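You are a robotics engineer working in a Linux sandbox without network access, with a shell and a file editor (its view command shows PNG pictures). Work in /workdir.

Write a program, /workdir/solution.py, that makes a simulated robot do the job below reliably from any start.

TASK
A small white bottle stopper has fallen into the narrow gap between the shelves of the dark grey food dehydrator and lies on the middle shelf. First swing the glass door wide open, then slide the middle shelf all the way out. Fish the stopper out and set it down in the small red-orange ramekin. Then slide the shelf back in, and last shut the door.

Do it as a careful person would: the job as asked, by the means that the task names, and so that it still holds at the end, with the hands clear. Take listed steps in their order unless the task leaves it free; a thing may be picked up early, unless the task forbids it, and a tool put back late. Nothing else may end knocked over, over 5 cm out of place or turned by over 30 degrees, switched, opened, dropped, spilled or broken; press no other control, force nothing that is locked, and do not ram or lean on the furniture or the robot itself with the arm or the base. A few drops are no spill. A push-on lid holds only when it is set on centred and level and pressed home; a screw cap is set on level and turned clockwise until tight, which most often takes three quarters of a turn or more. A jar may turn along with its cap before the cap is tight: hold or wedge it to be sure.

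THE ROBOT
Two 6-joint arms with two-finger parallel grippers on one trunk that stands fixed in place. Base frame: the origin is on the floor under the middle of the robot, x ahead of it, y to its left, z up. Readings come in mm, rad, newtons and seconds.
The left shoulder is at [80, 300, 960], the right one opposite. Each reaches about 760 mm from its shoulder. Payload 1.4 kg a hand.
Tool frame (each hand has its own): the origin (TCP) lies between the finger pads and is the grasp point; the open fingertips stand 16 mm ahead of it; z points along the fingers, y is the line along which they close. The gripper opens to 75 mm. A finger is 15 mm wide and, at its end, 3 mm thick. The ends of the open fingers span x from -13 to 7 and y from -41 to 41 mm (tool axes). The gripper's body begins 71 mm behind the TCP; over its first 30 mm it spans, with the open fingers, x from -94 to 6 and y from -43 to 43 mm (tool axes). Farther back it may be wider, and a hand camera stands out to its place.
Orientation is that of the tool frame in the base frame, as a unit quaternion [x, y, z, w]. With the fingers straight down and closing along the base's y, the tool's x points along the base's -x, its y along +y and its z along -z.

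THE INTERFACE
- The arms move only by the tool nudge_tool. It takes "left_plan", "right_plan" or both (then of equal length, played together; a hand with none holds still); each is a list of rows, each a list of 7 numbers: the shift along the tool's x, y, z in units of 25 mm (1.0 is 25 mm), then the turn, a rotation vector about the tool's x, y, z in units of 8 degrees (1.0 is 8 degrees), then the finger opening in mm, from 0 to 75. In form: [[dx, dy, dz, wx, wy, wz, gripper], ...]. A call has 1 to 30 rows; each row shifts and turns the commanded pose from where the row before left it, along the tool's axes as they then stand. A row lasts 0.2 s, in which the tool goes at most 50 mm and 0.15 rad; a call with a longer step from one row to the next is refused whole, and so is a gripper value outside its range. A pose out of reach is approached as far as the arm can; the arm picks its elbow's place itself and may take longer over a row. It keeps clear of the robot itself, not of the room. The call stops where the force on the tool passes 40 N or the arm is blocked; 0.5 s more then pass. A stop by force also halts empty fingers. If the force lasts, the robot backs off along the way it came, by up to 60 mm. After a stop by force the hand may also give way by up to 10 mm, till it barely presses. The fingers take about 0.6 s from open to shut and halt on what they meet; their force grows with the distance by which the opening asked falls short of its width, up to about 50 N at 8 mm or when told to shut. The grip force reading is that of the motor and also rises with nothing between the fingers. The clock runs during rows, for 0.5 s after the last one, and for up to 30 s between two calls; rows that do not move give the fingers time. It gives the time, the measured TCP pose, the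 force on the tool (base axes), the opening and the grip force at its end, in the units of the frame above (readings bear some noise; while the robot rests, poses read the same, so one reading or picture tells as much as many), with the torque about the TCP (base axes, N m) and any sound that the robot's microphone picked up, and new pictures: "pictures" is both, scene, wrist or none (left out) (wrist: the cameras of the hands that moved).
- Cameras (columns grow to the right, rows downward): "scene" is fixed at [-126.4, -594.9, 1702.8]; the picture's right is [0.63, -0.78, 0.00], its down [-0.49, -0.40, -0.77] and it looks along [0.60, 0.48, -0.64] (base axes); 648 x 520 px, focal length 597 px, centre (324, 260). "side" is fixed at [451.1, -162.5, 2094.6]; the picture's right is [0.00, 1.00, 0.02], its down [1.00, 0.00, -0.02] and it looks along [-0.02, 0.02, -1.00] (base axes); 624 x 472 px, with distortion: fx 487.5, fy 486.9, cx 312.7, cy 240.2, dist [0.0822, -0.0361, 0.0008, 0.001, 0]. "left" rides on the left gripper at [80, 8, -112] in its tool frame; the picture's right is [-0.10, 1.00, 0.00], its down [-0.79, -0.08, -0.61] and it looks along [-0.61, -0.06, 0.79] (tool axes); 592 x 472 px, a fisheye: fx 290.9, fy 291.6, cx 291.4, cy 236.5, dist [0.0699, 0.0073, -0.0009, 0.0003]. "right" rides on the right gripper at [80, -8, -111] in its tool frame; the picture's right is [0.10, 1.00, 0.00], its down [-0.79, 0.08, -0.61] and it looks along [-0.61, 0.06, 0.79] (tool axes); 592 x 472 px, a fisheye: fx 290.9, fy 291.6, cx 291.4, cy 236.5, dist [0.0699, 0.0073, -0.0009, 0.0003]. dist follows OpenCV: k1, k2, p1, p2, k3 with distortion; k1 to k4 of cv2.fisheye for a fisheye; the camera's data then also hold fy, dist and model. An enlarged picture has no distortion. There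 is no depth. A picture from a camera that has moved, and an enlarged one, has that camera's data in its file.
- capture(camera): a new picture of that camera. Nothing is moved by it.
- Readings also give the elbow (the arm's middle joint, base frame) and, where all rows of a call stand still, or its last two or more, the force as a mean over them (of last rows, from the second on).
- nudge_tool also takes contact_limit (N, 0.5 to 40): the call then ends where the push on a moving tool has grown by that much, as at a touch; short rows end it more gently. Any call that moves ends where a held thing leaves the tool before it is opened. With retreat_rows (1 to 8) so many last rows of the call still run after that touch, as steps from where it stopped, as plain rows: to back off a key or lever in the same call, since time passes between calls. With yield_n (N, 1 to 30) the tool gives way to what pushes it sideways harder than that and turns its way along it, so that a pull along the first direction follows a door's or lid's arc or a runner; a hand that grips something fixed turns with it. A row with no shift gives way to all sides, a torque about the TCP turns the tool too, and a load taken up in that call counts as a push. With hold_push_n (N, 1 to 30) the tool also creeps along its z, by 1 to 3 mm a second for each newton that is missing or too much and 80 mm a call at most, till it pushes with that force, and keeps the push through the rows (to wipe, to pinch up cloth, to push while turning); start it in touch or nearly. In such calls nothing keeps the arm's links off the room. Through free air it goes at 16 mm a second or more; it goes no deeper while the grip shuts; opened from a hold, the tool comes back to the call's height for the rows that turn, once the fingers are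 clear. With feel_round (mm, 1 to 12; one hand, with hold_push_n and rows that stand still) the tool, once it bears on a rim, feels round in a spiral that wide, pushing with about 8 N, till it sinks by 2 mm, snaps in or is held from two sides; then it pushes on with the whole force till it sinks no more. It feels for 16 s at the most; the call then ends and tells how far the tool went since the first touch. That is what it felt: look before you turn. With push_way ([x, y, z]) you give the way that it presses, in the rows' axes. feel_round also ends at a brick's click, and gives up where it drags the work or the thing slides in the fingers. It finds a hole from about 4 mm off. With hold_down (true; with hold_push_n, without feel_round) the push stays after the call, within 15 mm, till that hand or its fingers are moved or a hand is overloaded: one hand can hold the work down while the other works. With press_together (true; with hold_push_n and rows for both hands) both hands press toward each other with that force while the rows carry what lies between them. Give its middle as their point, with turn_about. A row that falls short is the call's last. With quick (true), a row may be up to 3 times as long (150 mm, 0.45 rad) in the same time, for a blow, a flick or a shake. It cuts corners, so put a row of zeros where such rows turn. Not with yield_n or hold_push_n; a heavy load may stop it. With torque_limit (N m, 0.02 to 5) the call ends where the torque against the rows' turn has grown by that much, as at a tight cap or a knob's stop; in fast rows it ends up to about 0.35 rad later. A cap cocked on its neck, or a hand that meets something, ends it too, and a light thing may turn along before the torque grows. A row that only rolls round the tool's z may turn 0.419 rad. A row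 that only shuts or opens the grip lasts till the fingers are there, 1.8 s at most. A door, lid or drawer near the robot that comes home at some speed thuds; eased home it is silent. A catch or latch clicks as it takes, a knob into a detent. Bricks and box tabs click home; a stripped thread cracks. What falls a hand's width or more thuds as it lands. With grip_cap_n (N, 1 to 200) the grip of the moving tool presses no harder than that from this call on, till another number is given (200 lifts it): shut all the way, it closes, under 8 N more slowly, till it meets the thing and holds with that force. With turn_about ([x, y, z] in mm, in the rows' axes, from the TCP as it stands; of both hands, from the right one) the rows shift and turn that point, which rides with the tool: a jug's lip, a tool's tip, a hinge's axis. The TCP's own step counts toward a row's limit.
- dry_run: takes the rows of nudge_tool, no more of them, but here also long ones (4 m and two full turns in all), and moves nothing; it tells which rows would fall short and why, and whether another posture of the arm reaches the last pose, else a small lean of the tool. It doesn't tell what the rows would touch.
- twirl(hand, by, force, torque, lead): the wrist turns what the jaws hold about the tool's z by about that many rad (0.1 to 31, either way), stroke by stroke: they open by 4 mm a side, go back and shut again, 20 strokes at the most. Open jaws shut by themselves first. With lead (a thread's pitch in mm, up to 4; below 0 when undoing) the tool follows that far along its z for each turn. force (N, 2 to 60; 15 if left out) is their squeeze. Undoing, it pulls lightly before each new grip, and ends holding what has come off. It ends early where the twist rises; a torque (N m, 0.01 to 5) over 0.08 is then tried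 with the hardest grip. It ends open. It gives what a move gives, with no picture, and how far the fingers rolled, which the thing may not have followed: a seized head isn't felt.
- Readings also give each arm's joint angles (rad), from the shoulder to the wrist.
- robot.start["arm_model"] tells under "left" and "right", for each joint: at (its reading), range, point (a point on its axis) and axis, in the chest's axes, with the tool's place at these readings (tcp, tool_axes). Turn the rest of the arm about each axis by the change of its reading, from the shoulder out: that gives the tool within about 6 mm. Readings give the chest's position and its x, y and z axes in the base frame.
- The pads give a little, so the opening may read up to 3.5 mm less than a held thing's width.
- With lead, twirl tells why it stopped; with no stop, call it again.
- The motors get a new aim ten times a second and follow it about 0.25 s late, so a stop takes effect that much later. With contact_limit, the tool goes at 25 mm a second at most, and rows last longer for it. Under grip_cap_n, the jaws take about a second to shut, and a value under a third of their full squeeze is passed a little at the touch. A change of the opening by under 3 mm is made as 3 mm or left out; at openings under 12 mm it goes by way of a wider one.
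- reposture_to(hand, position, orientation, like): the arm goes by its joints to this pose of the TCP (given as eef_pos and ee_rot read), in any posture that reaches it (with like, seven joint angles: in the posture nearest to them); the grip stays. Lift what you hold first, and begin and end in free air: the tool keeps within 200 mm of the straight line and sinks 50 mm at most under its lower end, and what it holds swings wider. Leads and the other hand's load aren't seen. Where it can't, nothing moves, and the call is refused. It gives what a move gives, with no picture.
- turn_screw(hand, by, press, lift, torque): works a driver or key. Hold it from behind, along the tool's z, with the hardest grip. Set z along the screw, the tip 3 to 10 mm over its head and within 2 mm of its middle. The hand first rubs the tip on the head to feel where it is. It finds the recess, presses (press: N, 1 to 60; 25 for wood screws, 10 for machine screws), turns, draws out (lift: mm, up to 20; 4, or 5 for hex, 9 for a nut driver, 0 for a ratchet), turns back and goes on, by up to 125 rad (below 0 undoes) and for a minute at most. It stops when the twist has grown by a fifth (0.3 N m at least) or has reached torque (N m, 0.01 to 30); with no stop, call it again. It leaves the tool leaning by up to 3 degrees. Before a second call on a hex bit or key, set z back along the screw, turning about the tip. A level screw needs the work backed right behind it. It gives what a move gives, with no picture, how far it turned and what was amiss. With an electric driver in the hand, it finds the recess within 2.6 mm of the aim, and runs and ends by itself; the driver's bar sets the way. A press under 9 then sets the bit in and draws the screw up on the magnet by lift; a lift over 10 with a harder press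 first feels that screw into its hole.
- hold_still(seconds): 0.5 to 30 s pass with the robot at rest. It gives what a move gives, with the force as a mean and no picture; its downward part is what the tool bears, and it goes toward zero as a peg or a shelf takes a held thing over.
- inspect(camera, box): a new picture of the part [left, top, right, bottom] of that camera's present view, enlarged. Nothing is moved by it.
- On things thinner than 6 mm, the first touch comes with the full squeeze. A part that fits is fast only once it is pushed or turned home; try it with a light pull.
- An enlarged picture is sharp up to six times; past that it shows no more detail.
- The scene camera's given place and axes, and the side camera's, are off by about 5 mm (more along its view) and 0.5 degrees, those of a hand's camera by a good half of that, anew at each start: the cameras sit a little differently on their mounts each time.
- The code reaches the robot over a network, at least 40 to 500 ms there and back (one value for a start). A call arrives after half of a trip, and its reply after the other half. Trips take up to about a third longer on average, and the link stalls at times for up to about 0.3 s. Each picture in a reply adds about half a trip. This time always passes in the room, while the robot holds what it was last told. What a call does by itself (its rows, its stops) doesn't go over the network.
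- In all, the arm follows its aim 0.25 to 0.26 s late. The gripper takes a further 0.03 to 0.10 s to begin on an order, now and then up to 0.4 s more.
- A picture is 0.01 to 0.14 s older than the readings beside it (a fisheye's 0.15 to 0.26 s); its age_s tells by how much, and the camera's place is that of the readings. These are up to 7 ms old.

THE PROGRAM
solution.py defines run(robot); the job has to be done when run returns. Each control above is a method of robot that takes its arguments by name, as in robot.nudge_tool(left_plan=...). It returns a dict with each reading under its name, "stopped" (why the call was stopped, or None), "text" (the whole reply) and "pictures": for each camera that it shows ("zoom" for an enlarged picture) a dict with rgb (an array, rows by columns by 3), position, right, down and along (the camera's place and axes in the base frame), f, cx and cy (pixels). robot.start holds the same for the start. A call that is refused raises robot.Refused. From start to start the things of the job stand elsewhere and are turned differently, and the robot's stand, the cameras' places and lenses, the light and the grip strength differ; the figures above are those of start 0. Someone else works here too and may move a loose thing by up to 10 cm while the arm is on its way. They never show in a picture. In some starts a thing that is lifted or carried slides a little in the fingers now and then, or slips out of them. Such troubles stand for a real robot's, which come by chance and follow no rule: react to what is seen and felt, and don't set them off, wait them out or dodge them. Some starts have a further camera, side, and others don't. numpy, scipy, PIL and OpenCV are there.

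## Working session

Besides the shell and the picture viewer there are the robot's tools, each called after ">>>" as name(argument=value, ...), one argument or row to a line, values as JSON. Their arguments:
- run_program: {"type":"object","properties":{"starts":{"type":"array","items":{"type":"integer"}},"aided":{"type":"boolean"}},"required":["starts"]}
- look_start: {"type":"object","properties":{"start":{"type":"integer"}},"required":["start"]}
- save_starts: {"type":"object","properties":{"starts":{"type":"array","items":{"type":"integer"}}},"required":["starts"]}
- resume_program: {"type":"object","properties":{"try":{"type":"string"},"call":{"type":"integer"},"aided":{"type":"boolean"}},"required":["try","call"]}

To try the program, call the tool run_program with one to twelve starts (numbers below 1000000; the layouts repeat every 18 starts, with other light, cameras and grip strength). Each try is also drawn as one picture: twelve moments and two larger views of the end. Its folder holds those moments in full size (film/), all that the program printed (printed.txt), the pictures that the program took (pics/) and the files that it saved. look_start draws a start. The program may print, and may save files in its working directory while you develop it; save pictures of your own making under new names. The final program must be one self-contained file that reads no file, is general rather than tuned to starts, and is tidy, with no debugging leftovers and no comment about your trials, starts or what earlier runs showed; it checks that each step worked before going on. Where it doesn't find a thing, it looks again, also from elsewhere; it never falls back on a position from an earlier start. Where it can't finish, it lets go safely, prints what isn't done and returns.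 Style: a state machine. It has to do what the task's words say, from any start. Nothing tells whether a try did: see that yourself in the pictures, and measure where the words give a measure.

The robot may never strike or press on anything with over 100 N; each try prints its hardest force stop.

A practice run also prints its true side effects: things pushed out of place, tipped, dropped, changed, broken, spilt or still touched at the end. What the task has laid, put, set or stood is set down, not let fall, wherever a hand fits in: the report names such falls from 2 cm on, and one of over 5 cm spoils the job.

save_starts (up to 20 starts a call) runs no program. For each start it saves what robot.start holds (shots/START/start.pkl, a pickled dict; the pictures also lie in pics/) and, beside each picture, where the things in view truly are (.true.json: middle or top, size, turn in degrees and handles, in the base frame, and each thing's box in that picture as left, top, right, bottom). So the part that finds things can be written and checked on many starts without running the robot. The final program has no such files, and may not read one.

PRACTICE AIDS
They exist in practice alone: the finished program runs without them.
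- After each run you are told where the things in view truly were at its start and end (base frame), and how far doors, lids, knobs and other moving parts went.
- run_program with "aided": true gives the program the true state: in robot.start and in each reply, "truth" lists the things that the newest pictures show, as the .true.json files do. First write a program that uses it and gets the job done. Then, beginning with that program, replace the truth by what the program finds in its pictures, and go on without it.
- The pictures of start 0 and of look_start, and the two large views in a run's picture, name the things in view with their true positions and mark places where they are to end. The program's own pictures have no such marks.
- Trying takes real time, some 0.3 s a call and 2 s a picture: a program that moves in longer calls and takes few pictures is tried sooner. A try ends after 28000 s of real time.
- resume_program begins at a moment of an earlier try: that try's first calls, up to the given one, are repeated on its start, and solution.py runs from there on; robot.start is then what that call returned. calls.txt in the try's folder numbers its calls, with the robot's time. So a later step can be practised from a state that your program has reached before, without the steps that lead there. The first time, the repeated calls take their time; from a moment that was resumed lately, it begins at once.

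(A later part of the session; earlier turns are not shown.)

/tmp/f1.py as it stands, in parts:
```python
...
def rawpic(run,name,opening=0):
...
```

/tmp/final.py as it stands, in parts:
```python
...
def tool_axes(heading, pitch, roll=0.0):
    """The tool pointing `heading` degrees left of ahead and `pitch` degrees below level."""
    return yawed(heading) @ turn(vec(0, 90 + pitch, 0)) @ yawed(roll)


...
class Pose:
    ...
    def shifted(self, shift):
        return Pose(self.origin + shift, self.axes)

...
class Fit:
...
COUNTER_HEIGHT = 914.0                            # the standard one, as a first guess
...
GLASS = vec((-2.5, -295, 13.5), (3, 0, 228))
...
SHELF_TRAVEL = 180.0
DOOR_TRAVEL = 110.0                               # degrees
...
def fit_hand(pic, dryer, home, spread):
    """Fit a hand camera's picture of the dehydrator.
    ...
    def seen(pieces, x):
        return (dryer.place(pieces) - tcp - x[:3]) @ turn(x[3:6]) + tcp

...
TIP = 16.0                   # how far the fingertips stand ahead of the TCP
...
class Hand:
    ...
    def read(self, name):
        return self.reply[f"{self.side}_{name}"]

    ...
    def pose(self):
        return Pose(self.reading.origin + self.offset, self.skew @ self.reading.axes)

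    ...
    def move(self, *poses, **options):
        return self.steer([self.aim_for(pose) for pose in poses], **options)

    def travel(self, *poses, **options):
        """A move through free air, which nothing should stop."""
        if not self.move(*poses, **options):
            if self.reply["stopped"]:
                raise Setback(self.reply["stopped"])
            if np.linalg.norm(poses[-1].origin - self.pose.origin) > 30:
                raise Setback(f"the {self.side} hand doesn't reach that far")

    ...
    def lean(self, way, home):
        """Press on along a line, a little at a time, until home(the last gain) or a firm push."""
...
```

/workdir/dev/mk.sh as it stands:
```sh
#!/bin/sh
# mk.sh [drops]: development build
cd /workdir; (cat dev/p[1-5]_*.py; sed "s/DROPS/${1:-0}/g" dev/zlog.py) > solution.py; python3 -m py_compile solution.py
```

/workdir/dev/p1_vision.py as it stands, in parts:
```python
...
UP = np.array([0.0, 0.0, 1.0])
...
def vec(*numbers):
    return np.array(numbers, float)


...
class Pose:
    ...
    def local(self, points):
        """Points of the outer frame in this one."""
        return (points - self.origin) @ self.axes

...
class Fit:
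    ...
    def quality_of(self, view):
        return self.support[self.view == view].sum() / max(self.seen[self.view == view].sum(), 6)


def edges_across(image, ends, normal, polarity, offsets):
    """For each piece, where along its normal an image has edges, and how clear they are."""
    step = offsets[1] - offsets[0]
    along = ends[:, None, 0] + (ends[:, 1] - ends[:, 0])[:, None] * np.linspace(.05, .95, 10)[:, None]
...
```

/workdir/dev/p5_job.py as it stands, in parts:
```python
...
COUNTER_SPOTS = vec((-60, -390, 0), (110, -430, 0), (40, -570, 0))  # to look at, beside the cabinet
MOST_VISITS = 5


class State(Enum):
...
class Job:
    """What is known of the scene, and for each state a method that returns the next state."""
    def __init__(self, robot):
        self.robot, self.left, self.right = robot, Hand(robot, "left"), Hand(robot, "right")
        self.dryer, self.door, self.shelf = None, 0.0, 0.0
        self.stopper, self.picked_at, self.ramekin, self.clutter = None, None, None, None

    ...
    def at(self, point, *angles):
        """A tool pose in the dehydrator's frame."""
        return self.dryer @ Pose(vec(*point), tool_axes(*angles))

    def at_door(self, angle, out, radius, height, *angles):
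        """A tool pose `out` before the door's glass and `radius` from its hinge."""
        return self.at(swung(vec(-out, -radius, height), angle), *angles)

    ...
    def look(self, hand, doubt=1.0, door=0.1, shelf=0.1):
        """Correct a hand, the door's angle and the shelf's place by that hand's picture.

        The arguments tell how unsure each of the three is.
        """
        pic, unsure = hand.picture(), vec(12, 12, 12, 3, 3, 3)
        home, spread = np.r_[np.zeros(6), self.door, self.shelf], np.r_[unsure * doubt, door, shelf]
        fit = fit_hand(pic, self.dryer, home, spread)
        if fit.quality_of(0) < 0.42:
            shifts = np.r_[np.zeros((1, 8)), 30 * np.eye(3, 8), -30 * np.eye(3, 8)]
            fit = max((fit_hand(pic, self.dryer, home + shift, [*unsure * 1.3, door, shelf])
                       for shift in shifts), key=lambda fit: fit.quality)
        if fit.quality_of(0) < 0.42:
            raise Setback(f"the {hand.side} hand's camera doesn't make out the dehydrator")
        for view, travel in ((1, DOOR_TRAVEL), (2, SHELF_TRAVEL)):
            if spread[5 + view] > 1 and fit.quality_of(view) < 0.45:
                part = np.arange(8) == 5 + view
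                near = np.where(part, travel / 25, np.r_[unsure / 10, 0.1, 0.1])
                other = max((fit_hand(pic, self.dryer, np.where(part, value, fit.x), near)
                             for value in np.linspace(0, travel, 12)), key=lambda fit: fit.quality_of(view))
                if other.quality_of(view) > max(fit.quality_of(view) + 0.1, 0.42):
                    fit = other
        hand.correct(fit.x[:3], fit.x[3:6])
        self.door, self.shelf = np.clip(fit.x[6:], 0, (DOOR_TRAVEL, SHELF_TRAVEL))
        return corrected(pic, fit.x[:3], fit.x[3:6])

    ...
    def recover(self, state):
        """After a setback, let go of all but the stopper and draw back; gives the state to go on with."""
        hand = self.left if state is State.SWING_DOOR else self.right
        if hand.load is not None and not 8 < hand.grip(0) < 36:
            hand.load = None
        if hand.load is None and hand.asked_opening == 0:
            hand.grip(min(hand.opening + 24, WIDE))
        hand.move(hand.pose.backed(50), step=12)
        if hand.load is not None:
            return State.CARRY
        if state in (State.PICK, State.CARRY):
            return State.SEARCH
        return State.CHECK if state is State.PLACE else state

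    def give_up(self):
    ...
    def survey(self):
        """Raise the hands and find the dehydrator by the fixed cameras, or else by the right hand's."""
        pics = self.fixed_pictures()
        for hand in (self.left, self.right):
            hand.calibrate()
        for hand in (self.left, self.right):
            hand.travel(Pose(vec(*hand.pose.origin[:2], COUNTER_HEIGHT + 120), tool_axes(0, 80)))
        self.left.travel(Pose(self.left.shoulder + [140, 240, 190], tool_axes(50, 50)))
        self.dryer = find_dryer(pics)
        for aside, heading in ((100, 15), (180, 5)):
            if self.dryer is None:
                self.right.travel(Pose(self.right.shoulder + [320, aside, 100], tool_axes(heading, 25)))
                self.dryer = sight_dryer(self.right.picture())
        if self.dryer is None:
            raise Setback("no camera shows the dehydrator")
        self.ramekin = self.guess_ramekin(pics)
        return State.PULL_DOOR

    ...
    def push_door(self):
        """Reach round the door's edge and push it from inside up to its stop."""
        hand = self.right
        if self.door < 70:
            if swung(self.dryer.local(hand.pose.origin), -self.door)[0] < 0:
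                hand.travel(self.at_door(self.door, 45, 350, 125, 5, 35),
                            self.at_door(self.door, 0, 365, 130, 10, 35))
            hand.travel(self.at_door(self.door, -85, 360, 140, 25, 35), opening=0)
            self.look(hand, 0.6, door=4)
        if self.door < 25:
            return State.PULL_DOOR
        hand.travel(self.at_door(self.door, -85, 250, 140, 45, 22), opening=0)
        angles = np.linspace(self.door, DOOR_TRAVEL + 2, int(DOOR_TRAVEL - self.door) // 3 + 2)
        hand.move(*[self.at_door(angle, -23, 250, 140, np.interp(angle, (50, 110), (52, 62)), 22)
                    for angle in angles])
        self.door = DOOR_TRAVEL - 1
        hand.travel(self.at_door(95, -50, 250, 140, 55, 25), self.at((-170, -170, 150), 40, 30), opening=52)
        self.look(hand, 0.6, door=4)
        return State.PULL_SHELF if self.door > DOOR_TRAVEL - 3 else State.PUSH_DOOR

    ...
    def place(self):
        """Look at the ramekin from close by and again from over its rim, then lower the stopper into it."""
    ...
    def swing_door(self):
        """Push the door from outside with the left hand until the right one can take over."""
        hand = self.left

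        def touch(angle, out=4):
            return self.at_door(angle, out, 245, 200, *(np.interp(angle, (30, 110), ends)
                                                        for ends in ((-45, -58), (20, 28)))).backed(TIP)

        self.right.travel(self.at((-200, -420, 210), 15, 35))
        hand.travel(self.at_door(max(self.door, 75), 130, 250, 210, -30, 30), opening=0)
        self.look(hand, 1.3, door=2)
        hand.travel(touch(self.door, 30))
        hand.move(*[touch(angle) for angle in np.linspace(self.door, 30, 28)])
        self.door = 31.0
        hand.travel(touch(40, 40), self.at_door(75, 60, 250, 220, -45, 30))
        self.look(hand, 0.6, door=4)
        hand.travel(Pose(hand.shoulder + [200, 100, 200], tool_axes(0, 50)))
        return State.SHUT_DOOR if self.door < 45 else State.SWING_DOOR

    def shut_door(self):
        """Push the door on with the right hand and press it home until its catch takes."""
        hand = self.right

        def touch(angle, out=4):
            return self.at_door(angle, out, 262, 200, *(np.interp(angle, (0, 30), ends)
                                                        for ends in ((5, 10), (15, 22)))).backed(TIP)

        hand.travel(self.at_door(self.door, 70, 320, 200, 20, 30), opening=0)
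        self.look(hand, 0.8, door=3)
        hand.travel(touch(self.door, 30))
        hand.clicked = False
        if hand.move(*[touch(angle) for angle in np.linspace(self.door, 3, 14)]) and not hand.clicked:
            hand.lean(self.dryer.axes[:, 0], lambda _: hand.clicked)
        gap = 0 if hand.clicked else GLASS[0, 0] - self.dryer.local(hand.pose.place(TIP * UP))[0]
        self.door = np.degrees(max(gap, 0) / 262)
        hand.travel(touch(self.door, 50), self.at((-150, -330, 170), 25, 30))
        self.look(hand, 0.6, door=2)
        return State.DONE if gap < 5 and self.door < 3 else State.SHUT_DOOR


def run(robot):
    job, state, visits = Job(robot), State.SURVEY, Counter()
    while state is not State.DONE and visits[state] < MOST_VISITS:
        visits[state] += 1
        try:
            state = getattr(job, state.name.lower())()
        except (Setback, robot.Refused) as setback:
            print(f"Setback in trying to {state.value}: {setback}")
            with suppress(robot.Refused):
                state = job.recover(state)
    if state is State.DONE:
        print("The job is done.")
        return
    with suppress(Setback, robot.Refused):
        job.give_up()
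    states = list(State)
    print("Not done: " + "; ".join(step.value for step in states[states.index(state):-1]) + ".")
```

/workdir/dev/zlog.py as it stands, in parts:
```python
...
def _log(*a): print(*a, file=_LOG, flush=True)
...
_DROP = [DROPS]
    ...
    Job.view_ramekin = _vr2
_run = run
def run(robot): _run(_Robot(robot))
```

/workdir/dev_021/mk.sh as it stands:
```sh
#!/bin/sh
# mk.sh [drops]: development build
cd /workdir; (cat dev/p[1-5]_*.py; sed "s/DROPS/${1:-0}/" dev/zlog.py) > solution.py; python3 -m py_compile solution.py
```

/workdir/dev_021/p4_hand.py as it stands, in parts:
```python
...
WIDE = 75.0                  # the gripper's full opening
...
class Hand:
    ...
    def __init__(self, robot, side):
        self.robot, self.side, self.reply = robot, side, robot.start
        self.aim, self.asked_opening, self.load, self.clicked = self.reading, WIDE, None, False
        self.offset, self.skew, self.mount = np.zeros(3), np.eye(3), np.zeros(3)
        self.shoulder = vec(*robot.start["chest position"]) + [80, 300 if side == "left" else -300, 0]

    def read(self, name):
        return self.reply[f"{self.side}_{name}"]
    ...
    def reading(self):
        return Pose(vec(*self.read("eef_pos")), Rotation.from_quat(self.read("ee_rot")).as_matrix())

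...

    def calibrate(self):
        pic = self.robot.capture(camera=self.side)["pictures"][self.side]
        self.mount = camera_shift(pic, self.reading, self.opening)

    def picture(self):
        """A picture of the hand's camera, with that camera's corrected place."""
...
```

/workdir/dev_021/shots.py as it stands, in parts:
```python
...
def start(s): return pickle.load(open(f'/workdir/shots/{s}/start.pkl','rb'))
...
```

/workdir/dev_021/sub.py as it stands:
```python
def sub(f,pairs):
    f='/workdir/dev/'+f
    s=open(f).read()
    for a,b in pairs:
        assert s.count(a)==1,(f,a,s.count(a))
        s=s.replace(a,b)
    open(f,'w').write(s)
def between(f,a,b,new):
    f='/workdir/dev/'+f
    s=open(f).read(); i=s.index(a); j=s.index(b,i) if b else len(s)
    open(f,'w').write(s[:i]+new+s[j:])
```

```bash
cd /workdir; mkdir -p dev/bak025; cp dev/p[1-5]_*.py dev/bak025/; cat > /tmp/e.py <<'EOF'
exec(open('/workdir/dev/sub.py').read())
sub('p1_vision.py',[('''        return self.support[self.view == view].sum() / max(self.seen[self.view == view].sum(), 6)
''','''        return self.support[self.view == view].sum() / max(self.seen[self.view == view].sum(), 6)

    def evidence_of(self, view):
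        """The support that a view has beyond what its pieces would find by chance."""
        return (self.support - 0.25 * self.seen)[self.view == view].sum()
''')])
sub('p5_job.py',[
('''MOST_VISITS = 5
''','''HANDOVER = 30.0       # the door's angle from which the right hand shuts it
CLEAR_EVIDENCE = 5.5  # more than stray edges give a model of the door or the shelf
MOST_VISITS = 5
'''),
('''        self.dryer, self.door, self.shelf = None, 0.0, 0.0
''','''        self.dryer, self.door, self.door_seen, self.shelf = None, 0.0, False, 0.0
'''),
('''        The arguments tell how unsure each of the three is.
''','''        The arguments tell how unsure each of the three is. The glass door is hard to see from
        some sides, so its angle is only taken from a picture that shows it clearly.
'''),
('''            if spread[5 + view] > 1 and fit.quality_of(view) < 0.45:
''','''            if spread[5 + view] > 1 and fit.evidence_of(view) < CLEAR_EVIDENCE:
'''),
('''                other = max((fit_hand(pic, self.dryer, np.where(part, value, fit.x), near)
                             for value in np.linspace(0, travel, 12)), key=lambda fit: fit.quality_of(view))
                if other.quality_of(view) > max(fit.quality_of(view) + 0.1, 0.42):
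''','''                other = max((fit_hand(pic, self.dryer, np.where(part, value, fit.x), near)
                             for value in np.linspace(0, travel, 12)), key=lambda fit: fit.evidence_of(view))
                if other.evidence_of(view) > max(fit.evidence_of(view) + 2, CLEAR_EVIDENCE):
'''),
('''        self.door, self.shelf = np.clip(fit.x[6:], 0, (DOOR_TRAVEL, SHELF_TRAVEL))
''','''        angle, self.shelf = np.clip(fit.x[6:], 0, (DOOR_TRAVEL, SHELF_TRAVEL))
        self.door_seen = fit.evidence_of(1) > CLEAR_EVIDENCE
        if self.door_seen:
            self.door = angle
'''),
('''        if state in (State.PICK, State.CARRY):
            return State.SEARCH
        return State.CHECK if state is State.PLACE else state
''','''        if state is State.PULL_DOOR and self.door == 0:
            return State.SURVEY
        if state in (State.PICK, State.CARRY):
            return State.SEARCH
        return State.CHECK if state is State.PLACE else state
'''),
('''        self.look(hand, 0.6, door=4)
        return State.PULL_SHELF if self.door > DOOR_TRAVEL - 3 else State.PUSH_DOOR
''','''        self.look(hand, 0.6, door=4)
        if not self.door_seen:
            self.door = 0.1
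            return State.PULL_DOOR
        return State.PULL_SHELF if self.door > DOOR_TRAVEL - 3 else State.PUSH_DOOR
'''),
('''        hand.move(*[touch(angle) for angle in np.linspace(self.door, 30, 28)])
        self.door = 31.0
''','''        hand.move(*[touch(angle) for angle in np.linspace(self.door, HANDOVER, 28)])
        self.door = HANDOVER
'''),
('''        return State.SHUT_DOOR if self.door < 45 else State.SWING_DOOR
''','''        return State.SHUT_DOOR if self.door < HANDOVER + 15 else State.SWING_DOOR
'''),
])
between('p5_job.py','''        hand.travel(self.at_door(self.door, 70, 320, 200, 20, 30), opening=0)''','''

def run(robot)''','''        def gap():
            """From the fingertips to where the glass of the shut door lies."""
            return GLASS[0, 0] - self.dryer.local(hand.pose.place(TIP * UP))[0]

        hand.travel(self.at_door(max(self.door, HANDOVER), 70, 320, 200, 20, 30), opening=0)
        self.look(hand, 0.8, door=3)
        if self.door > HANDOVER + 15:
            return State.SWING_DOOR
        angles = np.linspace(max(self.door, HANDOVER), 3, 14)
        hand.travel(touch(angles[0], 30))
        hand.clicked = False
        if hand.move(*map(touch, angles)) and not hand.clicked:
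            hand.lean(self.dryer.axes[:, 0], lambda _: hand.clicked or gap() < -8)
        home = hand.clicked or abs(gap()) < 5
        self.door = 0.0 if home else np.degrees(max(gap(), 0) / 262)
        hand.travel(touch(self.door, 50), self.at((-150, -330, 170), 25, 30))
        self.look(hand, 0.6, door=2)
        return State.DONE if home and self.door < 3 else State.SHUT_DOOR
''')
EOF
python3 /tmp/e.py; sh dev/mk.sh 0; cat > /tmp/f5.py <<'EOF'
import sys; sys.argv=['x']
src=open('/tmp/f1.py').read().split("if __name__")[0]; exec(src)
class H:
    side='x'
    def __init__(s,p): s.p=p
    def picture(s): return s.p
    def correct(s,*a): pass
j=Job.__new__(Job); j.dryer=Pose(vec(536,-26.5,914),np.eye(3))
for n,d,u in (('145_left',108.4,2),('152_left',30,4),('152_left',31,4),('152_left',70,4),('157_right',0,3),('157_right',30,3),('181_right',0,2)):
    j.door,j.shelf=d,2.
    j.look(H(rawpic('025_start180017',n)),1.0,door=u); print(n,'expected',d,'->',round(j.door,1),j.door_seen)
EOF
python3 /tmp/f5.py
```

```text
145_left expected 108.4 -> 108.4 False
152_left expected 30 -> 29.8 True
152_left expected 31 -> 29.7 True
152_left expected 70 -> 70 False
157_right expected 0 -> 30.2 True
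157_right expected 30 -> 30.2 True
181_right expected 0 -> 0 False
```

```bash
cd /workdir; cat > /tmp/e.py <<'EOF'
exec(open('/workdir/dev/sub.py').read())
sub('p4_hand.py',[
('''        self.shoulder = vec(*robot.start["chest position"]) + [80, 300 if side == "left" else -300, 0]
''','''        self.shoulder = vec(*robot.start["chest position"]) + [80, 300 if side == "left" else -300, 0]
        self.raised = Pose(vec(*self.reading.origin[:2], COUNTER_HEIGHT + 120), tool_axes(0, 80))
'''),
('''    def calibrate(self):
        pic = self.robot.capture(camera=self.side)["pictures"][self.side]
''','''    def calibrate(self):
        """Start afresh from the motors' readings, and find how the camera sits on the open hand."""
        pic = self.robot.capture(camera=self.side)["pictures"][self.side]
        self.offset, self.skew = np.zeros(3), np.eye(3)
'''),
])
sub('p5_job.py',[
('''        if state is State.PULL_DOOR and self.door == 0:
            return State.SURVEY
''','''        if state is State.PULL_DOOR and self.door == 0:
            hand.move(hand.raised, opening=WIDE)
            return State.SURVEY
'''),
('''            hand.travel(Pose(vec(*hand.pose.origin[:2], COUNTER_HEIGHT + 120), tool_axes(0, 80)))
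''','''            hand.travel(hand.raised)
'''),
])
sub('zlog.py',[('''_run = run
''','''if DROPS == 3:
    _DROP[0] = 0
    _fd = find_dryer; _c = [0, 0]
    def find_dryer(pics):
        d = _fd(pics); _c[0] += 1
        if _c[0] == 1:
            a = np.radians(int(abs(pics[0]['position'][0] * 10)) * 67)
            d = d.shifted(vec(-abs(np.cos(a)) * 100, np.sin(a) * 100, 0)); _log('MOVED', d.origin)
        return d
    _sd = Job.shut_door
    def _sd2(self):
        _c[1] += 1
        if _c[1] == 1: self.door = 0.0; _log('FORGOT door')
        return _sd(self)
    Job.shut_door = _sd2
_run = run
''')])
EOF
python3 /tmp/e.py; sh dev/mk.sh 3; echo ok
```

```text
ok
```

>>> run_program(
  starts=[17,180017,4,9],
  aided=true,
)

```text
start 17: the program ran to its end; ended at 215 s after 139 calls; force stops 0; side effects: none; picture: runs/027_start17/film.png
truly, at the start (base frame, mm): dehydrator door middle [536.0, -174.0, 1034.0], turned to 0.0 degrees (shut 0.0, open 110.0); middle drying tray middle [661.0, -170.0, 1024.0], slid to 0.0 (shut 0.0, open 180.0); bottle stopper middle [597.0, -170.0, 1038.0], turned 90.0 degrees; ramekin middle [743.0, -518.0, 935.0], turned -117.0 degrees; apple ring middle [456.0, -404.0, 928.0], turned -90.0 degrees; apple ring middle [456.0, -476.0, 928.0], turned -90.0 degrees; blue fruit board middle [492.0, -440.0, 919.0], turned -90.0 degrees; apple ring middle [528.0, -404.0, 928.0], turned -90.0 degrees; apple ring middle [528.0, -476.0, 928.0], turned -90.0 degrees; smoothie glass middle [430.0, 480.0, 979.0], turned 90.0 degrees; bowl cabinet drawer middle [558.0, -371.0, 769.0], slid to 0.0 (shut 0.0, open 400.0); linen chest top drawer middle [557.0, 146.0, 768.0], slid to 0.0 (shut 0.0, open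 400.0); popcorn bowl middle [592.0, 160.0, 960.0], turned -90.0 degrees; frother start key middle [630.0, 440.0, 938.0], slid to -0.0 (shut 0.0, open 3.0); linen chest second drawer middle [557.0, 146.0, 603.0], slid to -0.0 (shut 0.0, open 400.0); bottom drying tray middle [661.0, -170.0, 964.0], slid to 0.0 (shut 0.0, open 180.0)
truly, at the end (base frame, mm): dehydrator door middle [536.0, -174.0, 1034.0], turned to -0.0 degrees (shut 0.0, open 110.0); middle drying tray middle [661.0, -170.0, 1024.0], slid to 0.0 (shut 0.0, open 180.0); bottle stopper middle [740.0, -520.0, 933.0], turned 56.0 degrees; ramekin middle [743.0, -518.0, 935.0], turned -117.0 degrees; apple ring middle [456.0, -404.0, 928.0], turned -90.0 degrees; apple ring middle [456.0, -476.0, 928.0], turned -90.0 degrees; blue fruit board middle [492.0, -440.0, 919.0], turned -90.0 degrees; apple ring middle [528.0, -404.0, 928.0], turned -90.0 degrees; apple ring middle [528.0, -476.0, 928.0], turned -90.0 degrees; smoothie glass middle [430.0, 480.0, 979.0], turned 90.0 degrees; dehydrator power key middle [539.0, -120.0, 1171.0], slid to -0.0 (shut 0.0, open 3.0); top drying tray middle [661.0, -170.0, 1084.0], slid to 0.0 (shut 0.0, open 180.0); bottom drying tray middle [661.0, -170.0, 964.0], slid to 0.0 (shut 0.0, open 180.0); bowl cabinet drawer middle [558.0, -371.0, 769.0], slid to 0.0 (shut 0.0, open 400.0); food dehydrator middle [692.0, -170.0, 1056.0], turned -90.0 degrees; frother start key middle [630.0, 440.0, 938.0], slid to -0.0 (shut 0.0, open 3.0)
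truly, parts that move: dehydrator door turns from 0 (shut) to 110 (open) degrees: 0 at the start, 0 to 108.8 on the way, -0 at the end; middle drying tray slides from 0 (shut) to 180 (open) mm: 0 at the start, 0 to 180 on the way, 0 at the end; bowl cabinet drawer slides from 0 (shut) to 400 (open) mm: 0 at the start, 0 to 0 on the way, 0 at the end; linen chest top drawer slides from 0 (shut) to 400 (open) mm: 0 at the start, 0 to 0 on the way, 0 at the end; frother start key slides from 0 (shut) to 3 (open) mm: -0 at the start, -0 to -0 on the way, -0 at the end; linen chest second drawer slides from 0 (shut) to 400 (open) mm: -0 at the start, -0 to -0 on the way, -0 at the end; bottom drying tray slides from 0 (shut) to 180 (open) mm: 0 at the start, 0 to 0 on the way, 0 at the end; dehydrator power key slides from 0 (shut) to 3 (open) mm: -0 at the start, -0 to -0 on the way, -0 at the end
Setback in trying to pull the door ajar: the right hand's camera doesn't make out the dehydrator
The job is done.

start 180017: the program ran to its end; ended at 304 s after 149 calls; force stops 0; side effects: none; picture: runs/027_start180017/film.png
truly, at the start (base frame, mm): dehydrator door middle [536.0, -174.0, 1034.0], turned to 0.0 degrees (shut 0.0, open 110.0); middle drying tray middle [661.0, -170.0, 1024.0], slid to 0.0 (shut 0.0, open 180.0); bottle stopper middle [597.0, -170.0, 1038.0], turned 90.0 degrees; ramekin middle [743.0, -518.0, 935.0], turned -117.0 degrees; apple ring middle [456.0, -404.0, 928.0], turned -90.0 degrees; smoothie glass middle [430.0, 480.0, 979.0], turned 90.0 degrees; apple ring middle [456.0, -476.0, 928.0], turned -90.0 degrees; blue fruit board middle [492.0, -440.0, 919.0], turned -90.0 degrees; apple ring middle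 [528.0, -404.0, 928.0], turned -90.0 degrees; apple ring middle [528.0, -476.0, 928.0], turned -90.0 degrees; bowl cabinet drawer middle [558.0, -371.0, 769.0], slid to 0.0 (shut 0.0, open 400.0); linen chest top drawer middle [557.0, 146.0, 768.0], slid to 0.0 (shut 0.0, open 400.0); popcorn bowl middle [592.0, 160.0, 960.0], turned -90.0 degrees; milk frother base middle [692.0, 440.0, 939.0], turned -90.0 degrees; frother jug middle [692.0, 419.0, 1014.0], turned 90.0 degrees; bottom drying tray middle [661.0, -170.0, 964.0], slid to 0.0 (shut 0.0, open 180.0)
truly, at the end (base frame, mm): dehydrator door middle [535.0, -170.0, 1034.0], turned to -0.0 degrees (shut 0.0, open 110.0); middle drying tray middle [660.0, -168.0, 1024.0], slid to 0.0 (shut 0.0, open 180.0); bottle stopper middle [744.0, -523.0, 933.0], turned -2.0 degrees; ramekin middle [743.0, -518.0, 935.0], turned -117.0 degrees; apple ring middle [456.0, -404.0, 928.0], turned -90.0 degrees; smoothie glass middle [430.0, 480.0, 979.0], turned 90.0 degrees; apple ring middle [456.0, -476.0, 928.0], turned -90.0 degrees; blue fruit board middle [492.0, -440.0, 919.0], turned -90.0 degrees; apple ring middle [528.0, -404.0, 928.0], turned -90.0 degrees; apple ring middle [528.0, -476.0, 928.0], turned -90.0 degrees; dehydrator power key middle [539.0, -116.0, 1171.0], slid to -0.0 (shut 0.0, open 3.0); top drying tray middle [660.0, -168.0, 1084.0], slid to 0.1 (shut 0.0, open 180.0); bottom drying tray middle [660.0, -168.0, 964.0], slid to 0.1 (shut 0.0, open 180.0); bowl cabinet drawer middle [558.0, -371.0, 769.0], slid to 0.0 (shut 0.0, open 400.0); food dehydrator middle [691.0, -169.0, 1056.0], turned -91.0 degrees; frother jug middle [692.0, 419.0, 1014.0], turned 90.0 degrees
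truly, parts that move: dehydrator door turns from 0 (shut) to 110 (open) degrees: 0 at the start, 0 to 110 on the way, -0 at the end; middle drying tray slides from 0 (shut) to 180 (open) mm: 0 at the start, 0 to 180 on the way, 0 at the end; bowl cabinet drawer slides from 0 (shut) to 400 (open) mm: 0 at the start, 0 to 0 on the way, 0 at the end; linen chest top drawer slides from 0 (shut) to 400 (open) mm: 0 at the start, 0 to 0 on the way, 0 at the end; bottom drying tray slides from 0 (shut) to 180 (open) mm: 0 at the start, 0 to 0.1 on the way, 0.1 at the end; dehydrator power key slides from 0 (shut) to 3 (open) mm: -0 at the start, -0 to -0 on the way, -0 at the end; top drying tray slides from 0 (shut) to 180 (open) mm: 0 at the start, 0 to 0.1 on the way, 0.1 at the end; frother start key slides from 0 (shut) to 3 (open) mm: -0 at the start, -0 to -0 on the way, -0 at the end
The job is done.

start 4: the program ran to its end; ended at 193 s after 136 calls; force stops 0; side effects: none; picture: runs/027_start4/film.png
truly, at the start (base frame, mm): dehydrator door middle [636.0, -74.0, 1034.0], turned to 0.0 degrees (shut 0.0, open 110.0); middle drying tray middle [761.0, -70.0, 1024.0], slid to 0.0 (shut 0.0, open 180.0); bottle stopper middle [697.0, -70.0, 1038.0], turned 90.0 degrees; ramekin middle [795.0, -441.0, 935.0], turned 116.0 degrees; apple ring middle [556.0, -304.0, 928.0], turned -90.0 degrees; apple ring middle [556.0, -376.0, 928.0], turned -90.0 degrees; blue fruit board middle [592.0, -340.0, 919.0], turned -90.0 degrees; apple ring middle [628.0, -304.0, 928.0], turned -90.0 degrees; apple ring middle [628.0, -376.0, 928.0], turned -90.0 degrees; bowl cabinet drawer middle [658.0, -271.0, 769.0], slid to 0.0 (shut 0.0,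 open 400.0); linen chest top drawer middle [657.0, 246.0, 768.0], slid to 0.0 (shut 0.0, open 400.0); popcorn bowl middle [692.0, 260.0, 960.0], turned -90.0 degrees; smoothie glass middle [530.0, 580.0, 979.0], turned 90.0 degrees; linen chest second drawer middle [657.0, 246.0, 603.0], slid to -0.0 (shut 0.0, open 400.0); frother start key middle [730.0, 540.0, 938.0], slid to -0.0 (shut 0.0, open 3.0); kernel measuring cup middle [792.0, 120.0, 942.0], turned -90.0 degrees
truly, at the end (base frame, mm): dehydrator door middle [636.0, -74.0, 1034.0], turned to -0.0 degrees (shut 0.0, open 110.0); middle drying tray middle [761.0, -70.0, 1024.0], slid to 0.0 (shut 0.0, open 180.0); bottle stopper middle [804.0, -449.0, 933.0], turned 113.0 degrees; ramekin middle [795.0, -441.0, 935.0], turned 116.0 degrees; apple ring middle [556.0, -304.0, 928.0], turned -90.0 degrees; apple ring middle [556.0, -376.0, 928.0], turned -90.0 degrees; blue fruit board middle [592.0, -340.0, 919.0], turned -90.0 degrees; apple ring middle [628.0, -304.0, 928.0], turned -90.0 degrees; apple ring middle [628.0, -376.0, 928.0], turned -90.0 degrees; dehydrator power key middle [639.0, -20.0, 1171.0], slid to -0.0 (shut 0.0, open 3.0); smoothie glass middle [530.0, 580.0, 979.0], turned 90.0 degrees; top drying tray middle [761.0, -70.0, 1084.0], slid to 0.0 (shut 0.0, open 180.0); bottom drying tray middle [761.0, -70.0, 964.0], slid to 0.0 (shut 0.0, open 180.0); bowl cabinet drawer middle [658.0, -271.0, 769.0], slid to 0.0 (shut 0.0, open 400.0); food dehydrator middle [792.0, -70.0, 1056.0], turned -90.0 degrees; popcorn bowl middle [692.0, 260.0, 960.0], turned -90.0 degrees
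truly, parts that move: dehydrator door turns from 0 (shut) to 110 (open) degrees: 0 at the start, 0 to 110 on the way, -0 at the end; middle drying tray slides from 0 (shut) to 180 (open) mm: 0 at the start, 0 to 180 on the way, 0 at the end; bowl cabinet drawer slides from 0 (shut) to 400 (open) mm: 0 at the start, 0 to 0 on the way, 0 at the end; linen chest top drawer slides from 0 (shut) to 400 (open) mm: 0 at the start, 0 to 0 on the way, 0 at the end; linen chest second drawer slides from 0 (shut) to 400 (open) mm: -0 at the start, -0 to -0 on the way, -0 at the end; frother start key slides from 0 (shut) to 3 (open) mm: -0 at the start, -0 to -0 on the way, -0 at the end; dehydrator power key slides from 0 (shut) to 3 (open) mm: -0 at the start, -0 to -0 on the way, -0 at the end; bottom drying tray slides from 0 (shut) to 180 (open) mm: 0 at the start, 0 to 0 on the way, 0 at the end
The job is done.

start 9: the program ran to its end; ended at 205 s after 138 calls; force stops 0; side effects: none; picture: runs/027_start9/film.png
truly, at the start (base frame, mm): dehydrator door middle [586.0, -24.0, 1034.0], turned to 0.0 degrees (shut 0.0, open 110.0); middle drying tray middle [711.0, -20.0, 1024.0], slid to 0.0 (shut 0.0, open 180.0); bottle stopper middle [647.0, -20.0, 1038.0], turned 90.0 degrees; ramekin middle [793.0, -282.0, 935.0], turned 16.0 degrees; apple ring middle [506.0, -326.0, 928.0], turned -90.0 degrees; apple ring middle [506.0, -254.0, 928.0], turned -90.0 degrees; blue fruit board middle [542.0, -290.0, 919.0], turned -90.0 degrees; apple ring middle [578.0, -326.0, 928.0], turned -90.0 degrees; apple ring middle [578.0, -254.0, 928.0], turned -90.0 degrees; linen chest top drawer middle [607.0, 296.0, 768.0], slid to 0.0 (shut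 0.0, open 400.0); bowl cabinet drawer middle [608.0, -221.0, 769.0], slid to 0.0 (shut 0.0, open 400.0); popcorn bowl middle [642.0, 310.0, 960.0], turned -90.0 degrees; smoothie glass middle [480.0, 630.0, 979.0], turned 90.0 degrees; linen chest second drawer middle [607.0, 296.0, 603.0], slid to -0.0 (shut 0.0, open 400.0); berry bowl middle [-30.0, -600.0, 932.0], turned -180.0 degrees
truly, at the end (base frame, mm): dehydrator door middle [586.0, -24.0, 1034.0], turned to -0.0 degrees (shut 0.0, open 110.0); middle drying tray middle [711.0, -20.0, 1024.0], slid to 0.0 (shut 0.0, open 180.0); bottle stopper middle [800.0, -283.0, 933.0], turned 62.0 degrees; ramekin middle [793.0, -282.0, 935.0], turned 16.0 degrees; apple ring middle [506.0, -254.0, 928.0], turned -90.0 degrees; apple ring middle [506.0, -326.0, 928.0], turned -90.0 degrees; blue fruit board middle [542.0, -290.0, 919.0], turned -90.0 degrees; apple ring middle [578.0, -254.0, 928.0], turned -90.0 degrees; apple ring middle [578.0, -326.0, 928.0], turned -90.0 degrees; dehydrator power key middle [589.0, 30.0, 1171.0], slid to -0.0 (shut 0.0, open 3.0); top drying tray middle [711.0, -20.0, 1084.0], slid to 0.0 (shut 0.0, open 180.0); smoothie glass middle [480.0, 630.0, 979.0], turned 90.0 degrees; bottom drying tray middle [711.0, -20.0, 964.0], slid to 0.0 (shut 0.0, open 180.0); popcorn bowl middle [642.0, 310.0, 960.0], turned -90.0 degrees; bowl cabinet drawer middle [608.0, -221.0, 769.0], slid to 0.0 (shut 0.0, open 400.0); food dehydrator middle [742.0, -20.0, 1056.0], turned -90.0 degrees
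truly, parts that move: dehydrator door turns from 0 (shut) to 110 (open) degrees: 0 at the start, 0 to 110 on the way, -0 at the end; middle drying tray slides from 0 (shut) to 180 (open) mm: 0 at the start, 0 to 180 on the way, 0 at the end; linen chest top drawer slides from 0 (shut) to 400 (open) mm: 0 at the start, 0 to 0 on the way, 0 at the end; bowl cabinet drawer slides from 0 (shut) to 400 (open) mm: 0 at the start, 0 to 0 on the way, 0 at the end; linen chest second drawer slides from 0 (shut) to 400 (open) mm: -0 at the start, -0 to -0 on the way, -0 at the end; dehydrator power key slides from 0 (shut) to 3 (open) mm: -0 at the start, -0 to -0 on the way, -0 at the end; top drying tray slides from 0 (shut) to 180 (open) mm: 0 at the start, 0 to 0 on the way, 0 at the end; bottom drying tray slides from 0 (shut) to 180 (open) mm: 0 at the start, 0 to 0 on the way, 0 at the end
The job is done.
```

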